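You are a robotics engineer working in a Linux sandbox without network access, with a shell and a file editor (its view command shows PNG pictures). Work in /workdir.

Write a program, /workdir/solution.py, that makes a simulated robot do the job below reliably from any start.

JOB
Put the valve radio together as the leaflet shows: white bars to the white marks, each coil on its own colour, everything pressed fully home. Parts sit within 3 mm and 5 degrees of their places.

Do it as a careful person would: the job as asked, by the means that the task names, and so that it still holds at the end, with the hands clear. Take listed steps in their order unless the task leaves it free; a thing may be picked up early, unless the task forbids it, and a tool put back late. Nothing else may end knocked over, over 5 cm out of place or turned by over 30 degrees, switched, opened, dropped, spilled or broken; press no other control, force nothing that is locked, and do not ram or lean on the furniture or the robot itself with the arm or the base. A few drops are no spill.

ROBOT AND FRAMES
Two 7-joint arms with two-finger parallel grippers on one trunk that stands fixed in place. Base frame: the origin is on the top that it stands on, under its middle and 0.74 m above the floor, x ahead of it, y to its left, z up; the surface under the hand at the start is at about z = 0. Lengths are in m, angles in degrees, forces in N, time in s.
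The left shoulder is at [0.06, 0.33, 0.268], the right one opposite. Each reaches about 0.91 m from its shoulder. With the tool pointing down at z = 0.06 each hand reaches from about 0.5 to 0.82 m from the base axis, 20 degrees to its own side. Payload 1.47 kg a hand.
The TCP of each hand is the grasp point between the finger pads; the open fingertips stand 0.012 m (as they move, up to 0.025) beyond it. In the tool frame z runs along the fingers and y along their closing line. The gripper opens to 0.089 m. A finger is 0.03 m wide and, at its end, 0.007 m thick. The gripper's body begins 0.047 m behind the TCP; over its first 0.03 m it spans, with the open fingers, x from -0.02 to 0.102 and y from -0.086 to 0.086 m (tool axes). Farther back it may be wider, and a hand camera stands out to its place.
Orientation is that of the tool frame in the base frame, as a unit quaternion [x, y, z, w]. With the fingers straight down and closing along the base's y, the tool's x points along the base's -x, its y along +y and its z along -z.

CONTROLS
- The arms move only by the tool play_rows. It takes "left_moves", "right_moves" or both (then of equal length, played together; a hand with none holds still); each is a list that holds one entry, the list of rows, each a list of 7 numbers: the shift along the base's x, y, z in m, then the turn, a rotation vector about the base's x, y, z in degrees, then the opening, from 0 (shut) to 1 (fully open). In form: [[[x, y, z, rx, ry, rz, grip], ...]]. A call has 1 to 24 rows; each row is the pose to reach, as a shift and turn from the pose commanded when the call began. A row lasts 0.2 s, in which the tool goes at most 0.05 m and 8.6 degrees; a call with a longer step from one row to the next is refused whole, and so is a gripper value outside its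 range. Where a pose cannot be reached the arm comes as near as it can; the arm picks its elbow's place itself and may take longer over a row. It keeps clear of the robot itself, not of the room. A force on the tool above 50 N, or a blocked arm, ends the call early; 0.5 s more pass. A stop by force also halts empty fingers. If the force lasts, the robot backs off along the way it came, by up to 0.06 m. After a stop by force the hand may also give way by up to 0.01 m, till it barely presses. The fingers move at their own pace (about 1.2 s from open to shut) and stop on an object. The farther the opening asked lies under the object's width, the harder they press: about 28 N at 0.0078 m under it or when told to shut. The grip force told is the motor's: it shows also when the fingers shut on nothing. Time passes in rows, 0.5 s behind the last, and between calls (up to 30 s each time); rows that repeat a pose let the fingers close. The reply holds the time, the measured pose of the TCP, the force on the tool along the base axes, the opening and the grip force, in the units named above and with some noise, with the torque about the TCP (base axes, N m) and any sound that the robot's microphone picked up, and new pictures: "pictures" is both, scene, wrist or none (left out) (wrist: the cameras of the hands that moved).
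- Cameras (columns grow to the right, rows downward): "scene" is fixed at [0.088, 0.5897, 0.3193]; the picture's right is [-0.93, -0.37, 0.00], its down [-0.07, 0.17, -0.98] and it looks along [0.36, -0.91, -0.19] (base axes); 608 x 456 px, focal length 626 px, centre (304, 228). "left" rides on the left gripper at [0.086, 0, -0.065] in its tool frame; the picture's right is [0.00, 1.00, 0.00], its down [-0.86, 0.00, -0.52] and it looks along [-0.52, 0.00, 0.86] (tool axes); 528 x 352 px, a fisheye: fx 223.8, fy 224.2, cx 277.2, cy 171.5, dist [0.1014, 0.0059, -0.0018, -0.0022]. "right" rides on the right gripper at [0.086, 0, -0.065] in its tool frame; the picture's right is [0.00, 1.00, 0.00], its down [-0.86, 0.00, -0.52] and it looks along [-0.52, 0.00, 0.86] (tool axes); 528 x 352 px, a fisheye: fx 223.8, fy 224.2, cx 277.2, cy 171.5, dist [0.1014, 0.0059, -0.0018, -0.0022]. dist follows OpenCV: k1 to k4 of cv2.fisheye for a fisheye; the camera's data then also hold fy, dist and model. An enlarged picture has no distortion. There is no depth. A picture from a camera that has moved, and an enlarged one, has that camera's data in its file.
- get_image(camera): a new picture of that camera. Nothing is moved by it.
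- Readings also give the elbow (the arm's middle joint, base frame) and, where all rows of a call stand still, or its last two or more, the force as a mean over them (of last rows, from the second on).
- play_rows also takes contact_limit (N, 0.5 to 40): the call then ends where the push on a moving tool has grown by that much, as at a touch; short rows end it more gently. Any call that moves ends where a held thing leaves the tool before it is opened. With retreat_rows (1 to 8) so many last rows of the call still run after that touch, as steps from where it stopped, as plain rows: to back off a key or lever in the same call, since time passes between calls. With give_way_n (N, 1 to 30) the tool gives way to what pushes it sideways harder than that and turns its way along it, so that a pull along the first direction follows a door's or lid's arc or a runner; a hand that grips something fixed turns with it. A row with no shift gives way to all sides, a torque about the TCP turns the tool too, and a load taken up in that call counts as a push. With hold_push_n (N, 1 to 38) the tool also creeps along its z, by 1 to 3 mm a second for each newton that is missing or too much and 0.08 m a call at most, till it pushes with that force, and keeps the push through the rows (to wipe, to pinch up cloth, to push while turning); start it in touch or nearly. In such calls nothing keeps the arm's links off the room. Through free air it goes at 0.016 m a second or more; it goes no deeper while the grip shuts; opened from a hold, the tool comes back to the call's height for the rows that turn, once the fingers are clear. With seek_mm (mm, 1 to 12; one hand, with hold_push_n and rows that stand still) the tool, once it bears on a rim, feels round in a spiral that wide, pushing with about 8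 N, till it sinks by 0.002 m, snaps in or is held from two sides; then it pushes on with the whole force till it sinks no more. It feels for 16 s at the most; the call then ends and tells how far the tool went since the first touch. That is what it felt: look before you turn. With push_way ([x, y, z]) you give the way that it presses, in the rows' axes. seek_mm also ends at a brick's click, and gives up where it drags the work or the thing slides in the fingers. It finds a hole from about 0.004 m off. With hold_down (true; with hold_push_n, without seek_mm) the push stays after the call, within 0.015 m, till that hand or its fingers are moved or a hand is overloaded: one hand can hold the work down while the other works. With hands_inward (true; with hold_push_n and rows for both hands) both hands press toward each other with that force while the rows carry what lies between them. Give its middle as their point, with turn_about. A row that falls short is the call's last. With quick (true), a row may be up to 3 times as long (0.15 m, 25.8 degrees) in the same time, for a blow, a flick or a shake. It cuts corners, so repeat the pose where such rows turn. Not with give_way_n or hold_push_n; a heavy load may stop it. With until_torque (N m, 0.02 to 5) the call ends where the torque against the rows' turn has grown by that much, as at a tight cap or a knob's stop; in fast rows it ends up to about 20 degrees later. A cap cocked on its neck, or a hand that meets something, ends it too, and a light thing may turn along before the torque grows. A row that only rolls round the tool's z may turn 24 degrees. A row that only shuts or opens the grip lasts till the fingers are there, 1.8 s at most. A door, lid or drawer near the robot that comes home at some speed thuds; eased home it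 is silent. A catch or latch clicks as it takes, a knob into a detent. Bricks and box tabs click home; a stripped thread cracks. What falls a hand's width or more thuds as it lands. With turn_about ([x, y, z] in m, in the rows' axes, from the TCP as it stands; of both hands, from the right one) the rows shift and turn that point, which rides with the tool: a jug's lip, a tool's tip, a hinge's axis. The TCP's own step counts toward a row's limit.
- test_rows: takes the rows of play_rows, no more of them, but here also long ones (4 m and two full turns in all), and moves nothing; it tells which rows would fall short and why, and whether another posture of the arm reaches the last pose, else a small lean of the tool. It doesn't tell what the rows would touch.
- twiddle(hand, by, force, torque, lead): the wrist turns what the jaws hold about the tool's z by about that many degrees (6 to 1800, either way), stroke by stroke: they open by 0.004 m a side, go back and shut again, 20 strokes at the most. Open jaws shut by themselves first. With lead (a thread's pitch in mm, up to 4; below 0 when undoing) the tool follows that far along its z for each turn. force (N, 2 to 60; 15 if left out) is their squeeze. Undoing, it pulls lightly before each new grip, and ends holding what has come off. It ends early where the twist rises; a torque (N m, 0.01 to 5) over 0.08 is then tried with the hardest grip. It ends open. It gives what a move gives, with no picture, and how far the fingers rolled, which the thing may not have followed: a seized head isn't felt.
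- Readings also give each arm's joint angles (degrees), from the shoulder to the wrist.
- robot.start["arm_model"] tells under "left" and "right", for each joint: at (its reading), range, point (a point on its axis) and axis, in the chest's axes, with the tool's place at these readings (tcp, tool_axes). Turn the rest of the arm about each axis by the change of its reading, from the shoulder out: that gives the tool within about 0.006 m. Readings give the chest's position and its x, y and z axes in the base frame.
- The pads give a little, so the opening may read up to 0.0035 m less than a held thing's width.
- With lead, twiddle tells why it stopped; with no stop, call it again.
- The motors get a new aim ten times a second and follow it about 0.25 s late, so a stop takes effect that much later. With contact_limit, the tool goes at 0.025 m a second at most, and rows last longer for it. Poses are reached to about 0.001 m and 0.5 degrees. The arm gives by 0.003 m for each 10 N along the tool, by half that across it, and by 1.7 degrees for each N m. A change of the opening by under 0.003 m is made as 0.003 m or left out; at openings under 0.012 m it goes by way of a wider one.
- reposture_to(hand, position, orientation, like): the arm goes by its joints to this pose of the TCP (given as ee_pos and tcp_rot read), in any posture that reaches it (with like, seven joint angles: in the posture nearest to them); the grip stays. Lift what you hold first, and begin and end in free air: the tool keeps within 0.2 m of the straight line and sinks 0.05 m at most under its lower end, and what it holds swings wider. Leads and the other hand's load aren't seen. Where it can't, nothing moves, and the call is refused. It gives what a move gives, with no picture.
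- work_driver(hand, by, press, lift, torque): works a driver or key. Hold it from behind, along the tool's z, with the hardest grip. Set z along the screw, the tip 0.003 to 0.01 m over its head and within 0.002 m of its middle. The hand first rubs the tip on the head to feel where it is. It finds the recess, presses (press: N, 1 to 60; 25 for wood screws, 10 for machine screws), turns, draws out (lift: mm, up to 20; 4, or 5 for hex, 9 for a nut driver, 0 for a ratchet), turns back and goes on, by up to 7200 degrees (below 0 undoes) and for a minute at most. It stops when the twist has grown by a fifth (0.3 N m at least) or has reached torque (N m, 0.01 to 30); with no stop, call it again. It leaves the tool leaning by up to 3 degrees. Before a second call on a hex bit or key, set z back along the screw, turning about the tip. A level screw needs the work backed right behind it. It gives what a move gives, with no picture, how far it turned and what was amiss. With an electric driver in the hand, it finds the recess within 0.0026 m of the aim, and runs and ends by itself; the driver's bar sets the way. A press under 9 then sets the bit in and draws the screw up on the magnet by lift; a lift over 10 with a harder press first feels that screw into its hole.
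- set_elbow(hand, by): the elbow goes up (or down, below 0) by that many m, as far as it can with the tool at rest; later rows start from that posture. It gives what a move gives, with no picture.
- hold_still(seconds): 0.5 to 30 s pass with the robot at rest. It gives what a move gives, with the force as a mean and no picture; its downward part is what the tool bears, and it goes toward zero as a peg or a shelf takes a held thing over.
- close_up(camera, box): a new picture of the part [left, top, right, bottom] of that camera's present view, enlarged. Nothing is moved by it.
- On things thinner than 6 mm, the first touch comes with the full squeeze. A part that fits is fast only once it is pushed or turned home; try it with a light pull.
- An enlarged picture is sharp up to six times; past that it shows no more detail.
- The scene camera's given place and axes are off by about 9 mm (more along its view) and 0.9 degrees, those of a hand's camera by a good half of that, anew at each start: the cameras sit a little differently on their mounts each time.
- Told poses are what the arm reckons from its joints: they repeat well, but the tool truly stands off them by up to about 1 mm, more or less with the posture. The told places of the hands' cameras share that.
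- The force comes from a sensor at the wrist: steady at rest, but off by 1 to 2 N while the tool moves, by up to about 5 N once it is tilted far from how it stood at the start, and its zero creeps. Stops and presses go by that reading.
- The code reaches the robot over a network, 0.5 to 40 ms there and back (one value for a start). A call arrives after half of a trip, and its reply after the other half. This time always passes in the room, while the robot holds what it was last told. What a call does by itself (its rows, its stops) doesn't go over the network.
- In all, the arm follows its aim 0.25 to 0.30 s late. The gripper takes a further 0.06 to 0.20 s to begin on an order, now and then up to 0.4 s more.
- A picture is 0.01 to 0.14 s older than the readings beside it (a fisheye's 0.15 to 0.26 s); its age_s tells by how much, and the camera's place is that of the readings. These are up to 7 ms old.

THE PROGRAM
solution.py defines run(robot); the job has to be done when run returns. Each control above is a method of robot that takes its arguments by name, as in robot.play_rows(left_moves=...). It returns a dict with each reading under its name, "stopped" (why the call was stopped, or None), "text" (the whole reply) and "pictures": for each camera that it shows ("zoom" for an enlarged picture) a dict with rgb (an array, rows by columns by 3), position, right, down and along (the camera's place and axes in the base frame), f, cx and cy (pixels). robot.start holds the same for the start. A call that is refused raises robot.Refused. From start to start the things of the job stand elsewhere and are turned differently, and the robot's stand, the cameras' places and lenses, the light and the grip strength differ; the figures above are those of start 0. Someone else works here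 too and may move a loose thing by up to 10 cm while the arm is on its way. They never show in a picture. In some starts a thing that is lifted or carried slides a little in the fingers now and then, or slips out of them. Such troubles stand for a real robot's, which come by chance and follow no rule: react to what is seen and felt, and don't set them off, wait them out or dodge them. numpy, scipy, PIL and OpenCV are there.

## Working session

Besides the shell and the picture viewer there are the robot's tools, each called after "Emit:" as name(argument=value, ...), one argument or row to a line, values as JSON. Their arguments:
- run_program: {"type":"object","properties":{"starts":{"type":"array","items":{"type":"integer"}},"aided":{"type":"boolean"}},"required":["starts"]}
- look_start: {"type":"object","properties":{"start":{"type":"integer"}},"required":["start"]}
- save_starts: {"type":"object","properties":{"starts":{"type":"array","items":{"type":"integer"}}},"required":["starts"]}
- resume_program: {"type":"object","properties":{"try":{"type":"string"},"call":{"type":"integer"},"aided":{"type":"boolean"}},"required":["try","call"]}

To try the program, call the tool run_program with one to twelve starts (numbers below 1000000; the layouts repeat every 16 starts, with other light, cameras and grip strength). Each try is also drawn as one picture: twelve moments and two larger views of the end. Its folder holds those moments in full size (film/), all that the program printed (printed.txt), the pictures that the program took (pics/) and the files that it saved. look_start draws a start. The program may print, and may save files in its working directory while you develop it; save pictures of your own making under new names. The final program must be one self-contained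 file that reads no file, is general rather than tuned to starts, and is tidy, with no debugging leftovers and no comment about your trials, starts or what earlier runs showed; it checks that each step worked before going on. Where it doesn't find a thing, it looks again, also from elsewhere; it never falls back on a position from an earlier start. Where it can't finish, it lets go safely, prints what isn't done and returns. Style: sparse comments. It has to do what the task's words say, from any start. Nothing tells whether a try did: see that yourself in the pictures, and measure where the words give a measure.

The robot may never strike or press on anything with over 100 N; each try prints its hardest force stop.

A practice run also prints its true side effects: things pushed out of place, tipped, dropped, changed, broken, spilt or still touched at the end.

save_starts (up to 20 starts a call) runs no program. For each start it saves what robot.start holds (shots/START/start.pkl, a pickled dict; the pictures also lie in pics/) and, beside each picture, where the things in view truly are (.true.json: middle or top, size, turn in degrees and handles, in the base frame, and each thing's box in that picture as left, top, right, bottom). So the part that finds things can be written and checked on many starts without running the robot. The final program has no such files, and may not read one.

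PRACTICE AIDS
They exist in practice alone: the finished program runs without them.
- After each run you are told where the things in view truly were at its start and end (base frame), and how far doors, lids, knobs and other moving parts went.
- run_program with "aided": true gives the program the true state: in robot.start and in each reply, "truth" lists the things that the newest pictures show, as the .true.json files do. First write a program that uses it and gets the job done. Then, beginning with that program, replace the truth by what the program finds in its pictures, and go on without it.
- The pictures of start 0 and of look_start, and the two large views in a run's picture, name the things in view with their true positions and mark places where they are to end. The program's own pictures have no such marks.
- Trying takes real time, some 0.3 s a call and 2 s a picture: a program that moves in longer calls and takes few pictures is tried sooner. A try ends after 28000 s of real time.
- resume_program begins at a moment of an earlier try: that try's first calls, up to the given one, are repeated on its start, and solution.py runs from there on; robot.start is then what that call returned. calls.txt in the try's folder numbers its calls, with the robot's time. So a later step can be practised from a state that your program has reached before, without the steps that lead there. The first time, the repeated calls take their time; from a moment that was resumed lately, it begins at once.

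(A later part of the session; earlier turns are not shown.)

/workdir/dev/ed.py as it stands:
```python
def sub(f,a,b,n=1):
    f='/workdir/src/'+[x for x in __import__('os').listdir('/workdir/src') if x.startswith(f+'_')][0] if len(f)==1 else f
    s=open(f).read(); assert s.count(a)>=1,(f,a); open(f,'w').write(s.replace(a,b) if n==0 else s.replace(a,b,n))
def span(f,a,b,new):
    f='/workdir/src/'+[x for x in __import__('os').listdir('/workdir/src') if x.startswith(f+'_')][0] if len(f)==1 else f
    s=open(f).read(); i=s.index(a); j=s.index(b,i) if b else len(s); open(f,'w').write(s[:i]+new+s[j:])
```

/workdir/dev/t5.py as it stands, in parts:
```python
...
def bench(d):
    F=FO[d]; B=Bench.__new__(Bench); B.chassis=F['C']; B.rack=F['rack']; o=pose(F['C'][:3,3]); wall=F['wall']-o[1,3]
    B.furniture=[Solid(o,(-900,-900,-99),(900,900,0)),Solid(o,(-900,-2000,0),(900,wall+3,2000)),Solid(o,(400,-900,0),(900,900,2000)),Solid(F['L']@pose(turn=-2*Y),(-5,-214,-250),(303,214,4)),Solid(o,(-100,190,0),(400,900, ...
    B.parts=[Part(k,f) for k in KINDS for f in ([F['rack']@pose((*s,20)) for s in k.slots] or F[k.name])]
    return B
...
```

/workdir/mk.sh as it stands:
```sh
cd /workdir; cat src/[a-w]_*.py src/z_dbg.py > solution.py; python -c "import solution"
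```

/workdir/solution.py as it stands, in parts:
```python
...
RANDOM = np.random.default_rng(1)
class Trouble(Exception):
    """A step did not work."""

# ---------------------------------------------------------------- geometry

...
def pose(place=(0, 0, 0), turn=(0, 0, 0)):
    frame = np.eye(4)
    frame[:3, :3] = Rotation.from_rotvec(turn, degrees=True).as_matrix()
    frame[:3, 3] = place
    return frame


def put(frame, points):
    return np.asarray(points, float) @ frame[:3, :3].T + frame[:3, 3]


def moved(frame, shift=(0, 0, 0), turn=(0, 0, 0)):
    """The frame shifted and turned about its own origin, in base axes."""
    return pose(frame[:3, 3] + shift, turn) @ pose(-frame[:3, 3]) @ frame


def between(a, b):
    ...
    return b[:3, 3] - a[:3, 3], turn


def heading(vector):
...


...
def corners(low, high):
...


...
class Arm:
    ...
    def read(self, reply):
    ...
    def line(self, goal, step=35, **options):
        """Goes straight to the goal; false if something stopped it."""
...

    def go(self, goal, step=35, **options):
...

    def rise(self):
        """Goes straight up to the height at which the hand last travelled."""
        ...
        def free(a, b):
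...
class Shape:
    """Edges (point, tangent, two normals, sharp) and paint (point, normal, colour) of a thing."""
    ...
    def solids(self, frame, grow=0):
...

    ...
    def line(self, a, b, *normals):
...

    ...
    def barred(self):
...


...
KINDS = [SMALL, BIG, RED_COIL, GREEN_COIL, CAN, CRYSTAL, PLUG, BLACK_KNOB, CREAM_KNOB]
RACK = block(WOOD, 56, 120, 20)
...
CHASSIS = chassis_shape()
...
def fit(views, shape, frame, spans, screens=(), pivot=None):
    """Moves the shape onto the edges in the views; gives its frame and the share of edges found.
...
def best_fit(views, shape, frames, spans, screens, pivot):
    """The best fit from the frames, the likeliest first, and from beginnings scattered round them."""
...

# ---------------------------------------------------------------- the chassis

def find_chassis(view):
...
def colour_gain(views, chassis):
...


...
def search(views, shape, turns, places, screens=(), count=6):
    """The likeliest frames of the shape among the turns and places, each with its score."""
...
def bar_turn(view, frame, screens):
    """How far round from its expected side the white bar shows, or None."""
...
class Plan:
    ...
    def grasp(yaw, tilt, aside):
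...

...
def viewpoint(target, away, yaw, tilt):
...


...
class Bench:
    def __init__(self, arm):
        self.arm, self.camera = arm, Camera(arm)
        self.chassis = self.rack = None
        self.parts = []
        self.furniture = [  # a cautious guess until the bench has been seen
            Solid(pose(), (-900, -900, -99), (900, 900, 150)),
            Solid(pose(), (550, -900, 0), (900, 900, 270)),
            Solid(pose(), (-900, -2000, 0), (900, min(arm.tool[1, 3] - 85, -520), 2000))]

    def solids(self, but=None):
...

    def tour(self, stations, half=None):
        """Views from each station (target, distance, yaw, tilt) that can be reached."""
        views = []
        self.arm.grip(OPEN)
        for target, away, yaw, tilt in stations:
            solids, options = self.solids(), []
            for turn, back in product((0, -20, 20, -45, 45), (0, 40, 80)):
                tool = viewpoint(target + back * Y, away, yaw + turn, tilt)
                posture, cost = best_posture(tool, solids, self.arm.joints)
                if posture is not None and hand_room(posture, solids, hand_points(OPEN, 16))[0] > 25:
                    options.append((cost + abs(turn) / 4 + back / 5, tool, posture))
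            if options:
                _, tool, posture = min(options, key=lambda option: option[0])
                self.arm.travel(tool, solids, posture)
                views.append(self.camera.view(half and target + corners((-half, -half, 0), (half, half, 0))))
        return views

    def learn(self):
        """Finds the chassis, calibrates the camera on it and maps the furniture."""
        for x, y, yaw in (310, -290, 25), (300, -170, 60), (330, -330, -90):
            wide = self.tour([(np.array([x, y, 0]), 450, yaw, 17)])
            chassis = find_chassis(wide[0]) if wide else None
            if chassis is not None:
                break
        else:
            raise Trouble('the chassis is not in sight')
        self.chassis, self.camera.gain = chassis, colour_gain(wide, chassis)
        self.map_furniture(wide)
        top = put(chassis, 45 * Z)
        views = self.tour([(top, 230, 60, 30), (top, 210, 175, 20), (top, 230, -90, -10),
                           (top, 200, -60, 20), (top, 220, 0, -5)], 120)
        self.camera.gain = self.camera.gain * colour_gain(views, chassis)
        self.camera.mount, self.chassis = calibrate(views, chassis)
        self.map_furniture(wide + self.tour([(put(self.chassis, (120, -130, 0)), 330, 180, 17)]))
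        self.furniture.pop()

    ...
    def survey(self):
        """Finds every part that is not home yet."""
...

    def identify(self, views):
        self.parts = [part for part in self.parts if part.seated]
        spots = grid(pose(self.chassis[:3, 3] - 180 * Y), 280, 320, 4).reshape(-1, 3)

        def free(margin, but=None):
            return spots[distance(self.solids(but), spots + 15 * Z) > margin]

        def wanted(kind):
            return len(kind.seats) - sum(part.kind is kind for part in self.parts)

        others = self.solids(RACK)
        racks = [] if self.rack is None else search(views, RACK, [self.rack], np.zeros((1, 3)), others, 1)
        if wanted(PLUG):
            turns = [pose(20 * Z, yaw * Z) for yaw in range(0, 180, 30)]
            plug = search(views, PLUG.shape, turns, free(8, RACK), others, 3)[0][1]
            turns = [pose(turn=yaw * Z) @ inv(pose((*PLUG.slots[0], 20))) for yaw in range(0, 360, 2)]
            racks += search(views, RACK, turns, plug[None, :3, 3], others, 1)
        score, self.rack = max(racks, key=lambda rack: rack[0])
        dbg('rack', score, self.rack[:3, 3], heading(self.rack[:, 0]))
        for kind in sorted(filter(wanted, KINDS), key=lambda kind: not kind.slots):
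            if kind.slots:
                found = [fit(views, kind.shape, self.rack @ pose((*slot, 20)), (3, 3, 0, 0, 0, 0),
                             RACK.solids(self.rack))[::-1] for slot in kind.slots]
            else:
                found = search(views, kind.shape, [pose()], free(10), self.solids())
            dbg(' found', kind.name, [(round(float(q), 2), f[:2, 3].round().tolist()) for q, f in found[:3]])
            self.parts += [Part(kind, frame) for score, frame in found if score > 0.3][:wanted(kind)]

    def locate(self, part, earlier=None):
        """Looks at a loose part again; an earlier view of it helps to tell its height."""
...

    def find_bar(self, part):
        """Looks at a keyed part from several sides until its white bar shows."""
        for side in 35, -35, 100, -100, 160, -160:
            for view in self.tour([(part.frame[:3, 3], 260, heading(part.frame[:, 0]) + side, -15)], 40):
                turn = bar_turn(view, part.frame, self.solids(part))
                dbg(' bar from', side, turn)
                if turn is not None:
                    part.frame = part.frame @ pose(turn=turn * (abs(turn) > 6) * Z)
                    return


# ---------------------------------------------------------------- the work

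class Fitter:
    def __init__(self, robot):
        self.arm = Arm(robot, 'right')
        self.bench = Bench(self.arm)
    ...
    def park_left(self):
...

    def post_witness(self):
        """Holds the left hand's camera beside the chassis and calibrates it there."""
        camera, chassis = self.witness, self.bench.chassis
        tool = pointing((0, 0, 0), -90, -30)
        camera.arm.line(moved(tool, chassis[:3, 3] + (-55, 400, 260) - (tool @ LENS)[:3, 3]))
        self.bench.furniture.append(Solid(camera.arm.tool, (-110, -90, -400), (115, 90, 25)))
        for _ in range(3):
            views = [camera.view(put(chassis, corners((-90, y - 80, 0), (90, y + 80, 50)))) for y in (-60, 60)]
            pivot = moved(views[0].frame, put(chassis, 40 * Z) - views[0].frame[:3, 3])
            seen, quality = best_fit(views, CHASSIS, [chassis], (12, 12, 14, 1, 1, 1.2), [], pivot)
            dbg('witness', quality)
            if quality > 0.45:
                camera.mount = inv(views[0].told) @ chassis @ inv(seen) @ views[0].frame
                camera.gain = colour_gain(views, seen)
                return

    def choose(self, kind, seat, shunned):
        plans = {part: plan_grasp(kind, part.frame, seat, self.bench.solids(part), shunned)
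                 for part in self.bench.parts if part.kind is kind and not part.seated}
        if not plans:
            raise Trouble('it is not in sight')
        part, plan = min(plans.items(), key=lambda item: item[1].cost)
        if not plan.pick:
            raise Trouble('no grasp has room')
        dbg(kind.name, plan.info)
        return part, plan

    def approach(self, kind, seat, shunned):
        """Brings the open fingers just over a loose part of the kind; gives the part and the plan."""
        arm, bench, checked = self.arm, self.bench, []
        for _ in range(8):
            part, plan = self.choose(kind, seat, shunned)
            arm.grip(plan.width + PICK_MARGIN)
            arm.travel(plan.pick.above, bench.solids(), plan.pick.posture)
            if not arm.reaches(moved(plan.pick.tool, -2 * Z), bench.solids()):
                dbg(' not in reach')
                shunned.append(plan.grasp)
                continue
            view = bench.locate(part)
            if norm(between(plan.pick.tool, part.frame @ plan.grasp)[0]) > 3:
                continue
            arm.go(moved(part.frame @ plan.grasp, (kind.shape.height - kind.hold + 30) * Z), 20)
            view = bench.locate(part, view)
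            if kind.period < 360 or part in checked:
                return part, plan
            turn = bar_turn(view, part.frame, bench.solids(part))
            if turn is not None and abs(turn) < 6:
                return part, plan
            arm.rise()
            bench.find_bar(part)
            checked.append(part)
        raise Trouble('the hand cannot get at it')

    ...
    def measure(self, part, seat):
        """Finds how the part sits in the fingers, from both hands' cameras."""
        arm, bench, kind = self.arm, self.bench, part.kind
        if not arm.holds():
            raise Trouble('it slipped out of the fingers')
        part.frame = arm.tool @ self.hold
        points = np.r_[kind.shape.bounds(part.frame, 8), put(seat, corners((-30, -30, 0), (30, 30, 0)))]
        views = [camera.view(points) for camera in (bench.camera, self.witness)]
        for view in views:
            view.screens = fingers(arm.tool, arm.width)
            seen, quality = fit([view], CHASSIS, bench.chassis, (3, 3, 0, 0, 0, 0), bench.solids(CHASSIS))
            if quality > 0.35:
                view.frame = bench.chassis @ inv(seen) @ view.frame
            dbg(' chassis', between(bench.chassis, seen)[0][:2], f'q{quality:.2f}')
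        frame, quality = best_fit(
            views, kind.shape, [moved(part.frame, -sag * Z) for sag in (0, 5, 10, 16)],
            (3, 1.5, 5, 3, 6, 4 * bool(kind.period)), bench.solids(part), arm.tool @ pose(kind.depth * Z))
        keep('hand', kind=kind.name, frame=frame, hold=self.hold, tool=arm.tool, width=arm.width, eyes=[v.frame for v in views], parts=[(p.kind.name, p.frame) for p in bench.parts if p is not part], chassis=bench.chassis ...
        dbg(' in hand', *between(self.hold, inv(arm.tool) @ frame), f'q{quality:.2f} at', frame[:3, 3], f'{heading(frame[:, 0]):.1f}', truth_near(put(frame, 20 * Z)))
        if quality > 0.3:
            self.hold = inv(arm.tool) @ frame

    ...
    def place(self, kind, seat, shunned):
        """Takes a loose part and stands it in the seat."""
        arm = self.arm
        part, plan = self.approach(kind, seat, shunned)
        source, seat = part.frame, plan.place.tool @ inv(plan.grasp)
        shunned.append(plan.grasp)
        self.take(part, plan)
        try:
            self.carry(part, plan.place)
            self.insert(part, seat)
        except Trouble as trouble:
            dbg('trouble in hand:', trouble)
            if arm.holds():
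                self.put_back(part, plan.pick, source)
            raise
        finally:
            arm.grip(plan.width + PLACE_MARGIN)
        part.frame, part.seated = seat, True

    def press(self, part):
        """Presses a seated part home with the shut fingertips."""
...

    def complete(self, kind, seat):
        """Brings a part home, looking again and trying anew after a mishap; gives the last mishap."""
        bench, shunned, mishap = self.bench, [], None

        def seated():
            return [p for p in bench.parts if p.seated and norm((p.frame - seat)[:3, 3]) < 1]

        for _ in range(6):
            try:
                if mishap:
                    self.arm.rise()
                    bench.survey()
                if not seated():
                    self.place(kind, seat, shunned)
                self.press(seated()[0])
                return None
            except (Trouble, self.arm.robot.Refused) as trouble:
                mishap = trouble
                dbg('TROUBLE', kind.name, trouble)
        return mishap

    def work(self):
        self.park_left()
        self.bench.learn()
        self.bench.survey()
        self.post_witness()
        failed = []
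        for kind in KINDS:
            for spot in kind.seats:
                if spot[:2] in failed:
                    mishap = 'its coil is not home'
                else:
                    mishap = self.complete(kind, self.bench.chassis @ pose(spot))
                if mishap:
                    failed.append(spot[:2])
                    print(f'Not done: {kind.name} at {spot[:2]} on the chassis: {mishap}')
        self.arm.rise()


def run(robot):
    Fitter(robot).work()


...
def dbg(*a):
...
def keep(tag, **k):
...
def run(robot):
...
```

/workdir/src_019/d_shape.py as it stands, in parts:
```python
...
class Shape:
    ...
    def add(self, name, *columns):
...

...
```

```bash
cd /workdir && cat > dev/margins.py <<'EOF'
import re,glob,sys,collections,numpy as np
W={'small valve':3,'can':2,'cream knob':2}
lo=collections.defaultdict(list); hi=collections.defaultdict(list); M=collections.defaultdict(list)
for f in sorted(glob.glob(f'/workdir/runs/{sys.argv[1]}_*/log.txt')):
    seen=set(); tag=f.split('/')[-2][4:]; kind=None
    for l in open(f):
        m=re.match(r' found (.*?) (\[.*)',l)
        if m and m[1] not in seen:
            seen.add(m[1]); s=[x[0] for x in eval(m[2])]; n=W.get(m[1],1); lo[m[1]].append((min(s[:n]),tag)); hi[m[1]]+=[(x,tag) for x in s[n:n+1]]
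        m=re.match(r'(.*) plan \(',l)
        if m: kind=m[1]
        for key,pat in (('chassis match',r'chassis match (\S+)'),('witness',r'witness (\S+)'),('rack',r'rack (\S+)'),('leaflet',r'wall \S+ leaflet (\S+)'),(f'locate {kind}',r' locate .* q([\d.]+)'),(f'hand {kind}',r' in hand .* q([\d.]+)'),('chassis q',r' chassis .* q([\d.]+)'),('key',r' key .* q([\d.]+)')):
            m=re.match(pat,l)
            if m: M[key].append((round(float(m[1]),2),tag))
for k in lo: print(k,'low',[x[0] for x in sorted(lo[k])[:3]],'false',[x[0] for x in sorted(hi[k])[-3:]])
for k in M: print(k,[f'{a} {b[5:]}' for a,b in sorted(M[k])[:4]])
EOF
python dev/margins.py '01[89]'
```

```text
Traceback (most recent call last):
  File "/workdir/dev/margins.py", line 14, in <module>
    if m: M[key].append((round(float(m[1]),2),tag))
                               ~~~~~^^^^^^
ValueError: could not convert string to float: '['
```

```bash
cd /workdir && sed -i 's/(\\S+)/([\\d.]+)/g' dev/margins.py && python dev/margins.py '01[89]'
```

```text
small valve low [0.33, 0.49, 0.55] false []
big valve low [0.52, 0.56, 0.58] false []
red coil low [0.46, 0.53, 0.56] false []
green coil low [0.49, 0.59, 0.6] false []
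crystal low [0.58, 0.68, 0.69] false []
plug low [0.58, 0.62, 0.63] false []
can low [0.52, 0.53, 0.55] false [0.14, 0.16, 0.21]
black knob low [0.69, 0.69, 0.7] false [0.2, 0.21, 0.23]
cream knob low [0.52, 0.55, 0.55] false [0.12, 0.13, 0.13]
chassis match ['0.71 55', '0.72 33', '0.72 37', '0.72 40']
leaflet ['0.46 33', '0.49 59', '0.5 46', '0.53 40']
rack ['0.36 45', '0.39 34', '0.39 47', '0.39 54']
locate None ['0.04 36', '0.04 43', '0.43 35', '0.46 35']
chassis q ['0.16 36', '0.16 36', '0.16 36', '0.2 36']
hand None ['0.43 36', '0.43 36', '0.44 36', '0.46 36']
witness ['0.53 62', '0.55 59', '0.56 48', '0.56 51']
locate small valve ['0.45 52', '0.46 51', '0.48 52', '0.49 54']
hand small valve ['0.58 52', '0.59 48', '0.61 48', '0.61 52']
locate big valve ['0.48 52', '0.49 52', '0.51 54', '0.54 42']
hand big valve ['0.63 48', '0.64 52', '0.65 45', '0.66 42']
locate red coil ['0.5 55', '0.54 52', '0.54 54', '0.58 48']
hand red coil ['0.59 52', '0.63 53', '0.65 54', '0.65 62']
locate green coil ['0.53 55', '0.55 45', '0.55 52', '0.56 59']
hand green coil ['0.62 62', '0.65 52', '0.66 55', '0.67 45']
locate can ['0.08 54', '0.6 54', '0.61 54', '0.62 54']
hand can ['0.61 52', '0.63 52', '0.66 45', '0.67 59']
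locate crystal ['0.54 54', '0.56 59', '0.57 42', '0.57 51']
hand crystal ['0.57 55', '0.74 42', '0.74 54', '0.76 53']
locate plug ['0.51 48', '0.54 42', '0.58 54', '0.6 53']
hand plug ['0.58 51', '0.58 62', '0.59 59', '0.7 53']
locate black knob ['0.77 52', '0.78 48', '0.78 55', '0.8 54']
hand black knob ['0.75 42', '0.75 54', '0.77 48', '0.81 44']
locate cream knob ['0.6 54', '0.62 42', '0.62 52', '0.63 48']
hand cream knob ['0.65 48', '0.7 62', '0.71 48', '0.71 59']
```

```bash
cd /workdir && cat > /tmp/e2.py <<'EOF'
exec(open('dev/ed.py').read())
sub('e','''# ---------------------------------------------------------------- the chassis
''','''def fit_key(views, shape, frame, screens):
    """Turns a keyed part about its axis until its bar and pins match the views."""
    key, spans = Shape(*shape.blocks).barred(), (0, 0, 0, 0, 0, 6)
    results = [fit(views, key, frame @ pose(turn=turn * Z), spans, screens) for turn in range(-18, 19, 6)]
    turned, quality = fit(views, key, max(results, key=lambda result: result[1])[0], spans, screens)
    dbg(' key', between(frame, turned)[1][2].round(1), f'q{quality:.2f}')
    return turned if quality > 0.2 else frame


# ---------------------------------------------------------------- the chassis
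''')
sub('g','''        keep('hand',''','''        if kind.period == 360:
            frame = fit_key(views, kind.shape, frame, bench.solids(part))
        keep('hand',''')
span('g','    def find_bar(','# ------','''    def find_bar(self, part):
        """Looks at a keyed part from several sides until the place of its white bar is confirmed."""
        turns = [0]
        for side in 35, -35, 80, -80, 130, -130, 180:
            for view in self.tour([(part.frame[:3, 3], 260, heading(part.frame[:, 0]) + side, -15)], 60):
                turn = bar_turn(view, part.frame, self.solids(part))
                dbg(' bar from', side, turn)
                if turn is None:
                    continue
                if any(abs((turn - other + 180) % 360 - 180) < 8 for other in turns):
                    part.frame = part.frame @ pose(turn=turn * (abs(turn) > 4) * Z)
                    return
                turns.append(turn)


''')
span('g','''            arm.go(moved(part.frame @ plan.grasp, (kind.shape.height''','''            arm.rise()
            bench.find_bar''','''            if not arm.line(moved(part.frame @ plan.grasp, (kind.shape.height - kind.hold + 30) * Z), 20):
                shunned.append(plan.grasp)
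                raise Trouble('the hand was stopped above it')
            view = bench.locate(part, view)
            bar_hidden = plan.grasp[0, 0] > -0.6
            if kind.period < 360 or part in checked or (bar_hidden and not shunned):
                return part, plan
            turn = bar_turn(view, part.frame, bench.solids(part))
            if turn is not None and abs(turn) < 8:
                return part, plan
''')
sub('g','''        self.parts = []
''','''        self.parts = []
        self.stray = 0  # how far the camera's stations are varied
''')
sub('g','''            solids, options = self.solids(), []
            for turn, back in product((0, -20, 20, -45, 45), (0, 40, 80)):
                tool = viewpoint(target + back * Y, away, yaw + turn, tilt)
''','''            solids, options = self.solids(), []
            x, y, twist = self.stray * RANDOM.uniform(-1, 1, 3)
            for turn, back in product((0, -20, 20, -45, 45), (0, 40, 80)):
                tool = viewpoint(target + (x, y + back, 0), away, yaw + turn + twist, tilt)
''')
sub('g','''        self.chassis, self.camera.gain = chassis, colour_gain(wide, chassis)
''','''        self.chassis, self.camera.gain = chassis, self.camera.gain * colour_gain(wide, chassis)
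''')
span('g','''            if kind.slots:
                found''','''            dbg(' found',''','''            found = [fit(views, kind.shape, self.rack @ pose((*slot, 20)), (3, 3, 0, 0, 0, 0),
                         RACK.solids(self.rack))[::-1] for slot in kind.slots]
            if all(score <= 0.3 for score, _ in found):
                yaws = range(0, 180, 30) if kind.period == 180 else [0]
                turns = [pose(kind.stroke * bool(kind.slots) * Z, yaw * Z) for yaw in yaws]
                found = search(views, kind.shape, turns, free(10), self.solids())
''')
span('g','''        for _ in range(3):
            views = [camera.view(put(chassis, corners((-90''','    def choose(','''        for _ in range(3):
            views = [camera.view(put(chassis, corners((-90, y - 80, 0), (90, y + 80, 50)))) for y in (-60, 60)]
            pivot = moved(views[0].frame, put(chassis, 40 * Z) - views[0].frame[:3, 3])
            seen, quality = best_fit(views, CHASSIS, [chassis], (12, 12, 14, 1, 1, 1.2), [], pivot)
            dbg('witness', quality)
            if quality > 0.3:
                camera.mount = inv(views[0].told) @ chassis @ inv(seen) @ views[0].frame
                camera.gain = camera.gain * colour_gain(views, seen)
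            if quality > 0.45:
                return

    def prepare(self, attempt):
        if not attempt:
            self.park_left()
        self.bench.learn()
        self.bench.survey()
        self.post_witness()

''')
span('g','    def complete(','def run(','''    def complete(self, attempt, kind, seat, shunned):
        """Brings a part home; after a mishap it looks over the bench again first."""
        if attempt:
            self.arm.rise()
            self.bench.survey()
        seated = [p for p in self.bench.parts if p.seated and norm((p.frame - seat)[:3, 3]) < 1]
        self.press(seated[0] if seated else self.place(kind, seat, shunned))

    def persist(self, step, *details):
        """Repeats a step until it works, looking from other places; gives the mishap if it never does."""
        for attempt in range(6):
            self.bench.stray = 25 * (attempt > 1)
            try:
                return step(attempt, *details)
            except (Trouble, self.arm.robot.Refused) as trouble:
                mishap = str(trouble)
                dbg('TROUBLE', mishap)
        return mishap

    def work(self):
        if mishap := self.persist(self.prepare):
            print(f'Not done: the whole radio: {mishap}')
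            return
        failed = []
        for kind in KINDS:
            for spot in kind.seats:
                if spot[:2] in failed:
                    mishap = 'its coil is not home'
                else:
                    mishap = self.persist(self.complete, kind, self.bench.chassis @ pose(spot), [])
                if mishap:
                    failed.append(spot[:2])
                    print(f'Not done: {kind.name} at {spot[:2]} on the chassis: {mishap}')
        if mishap := self.persist(lambda attempt: self.arm.rise()):
            print(f'Not done: taking the hand clear: {mishap}')


''')
sub('g','''        part.frame, part.seated = seat, True
''','''        part.frame, part.seated = seat, True
        return part
''')
sub('g','''        arm.rise()
        load = put(''','''        arm.rise()
        if arm.width < 6:
            raise Trouble('it slipped out of the fingers')
        load = put(''')
sub('g','''        if not attempt:
            self.park_left()
''','''        self.park_left()
''')
EOF
python /tmp/e2.py && sh mk.sh && python -m pyflakes solution.py; cat > dev/sum.sh <<'EOF'
for d in /workdir/runs/$1_start*; do echo "== $(basename $d) snaps $(grep -c 'DONE .* snap$' $d/log.txt)/$(grep -c DONE $d/log.txt) $(tail -n1 $d/log.txt) bars $(grep -c 'bar from' $d/log.txt) leant $(grep -c 'leant\|hardest press\|blocked' $d/detail.txt) room $(grep '  room' $d/log.txt | tr -d '[]' | tr ' ' '\n' | grep '[0-9]' | sort -n | head -1)"; grep 'TROUBLE\|trouble\|ODD\|SEEK\|MISSED\|not in reach\|HEARD\|Error\|refused' $d/log.txt | grep -v 'HEARD [0-9]* snap$' | cut -c1-70 | tr '\n' ';'; echo; done | grep .
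EOF
python -c "import solution"
```

```text
python3.13: No module named pyflakes
```

```bash
cd /workdir && cat > /tmp/e3.py <<'EOF'
exec(open('dev/ed.py').read())
sub('g','''            dbg(' found',''','''            found.sort(key=lambda result: -result[0])
            dbg(' found',''')
EOF
python /tmp/e3.py && sh mk.sh && python -c "import solution"
```

```text
(no output)
```

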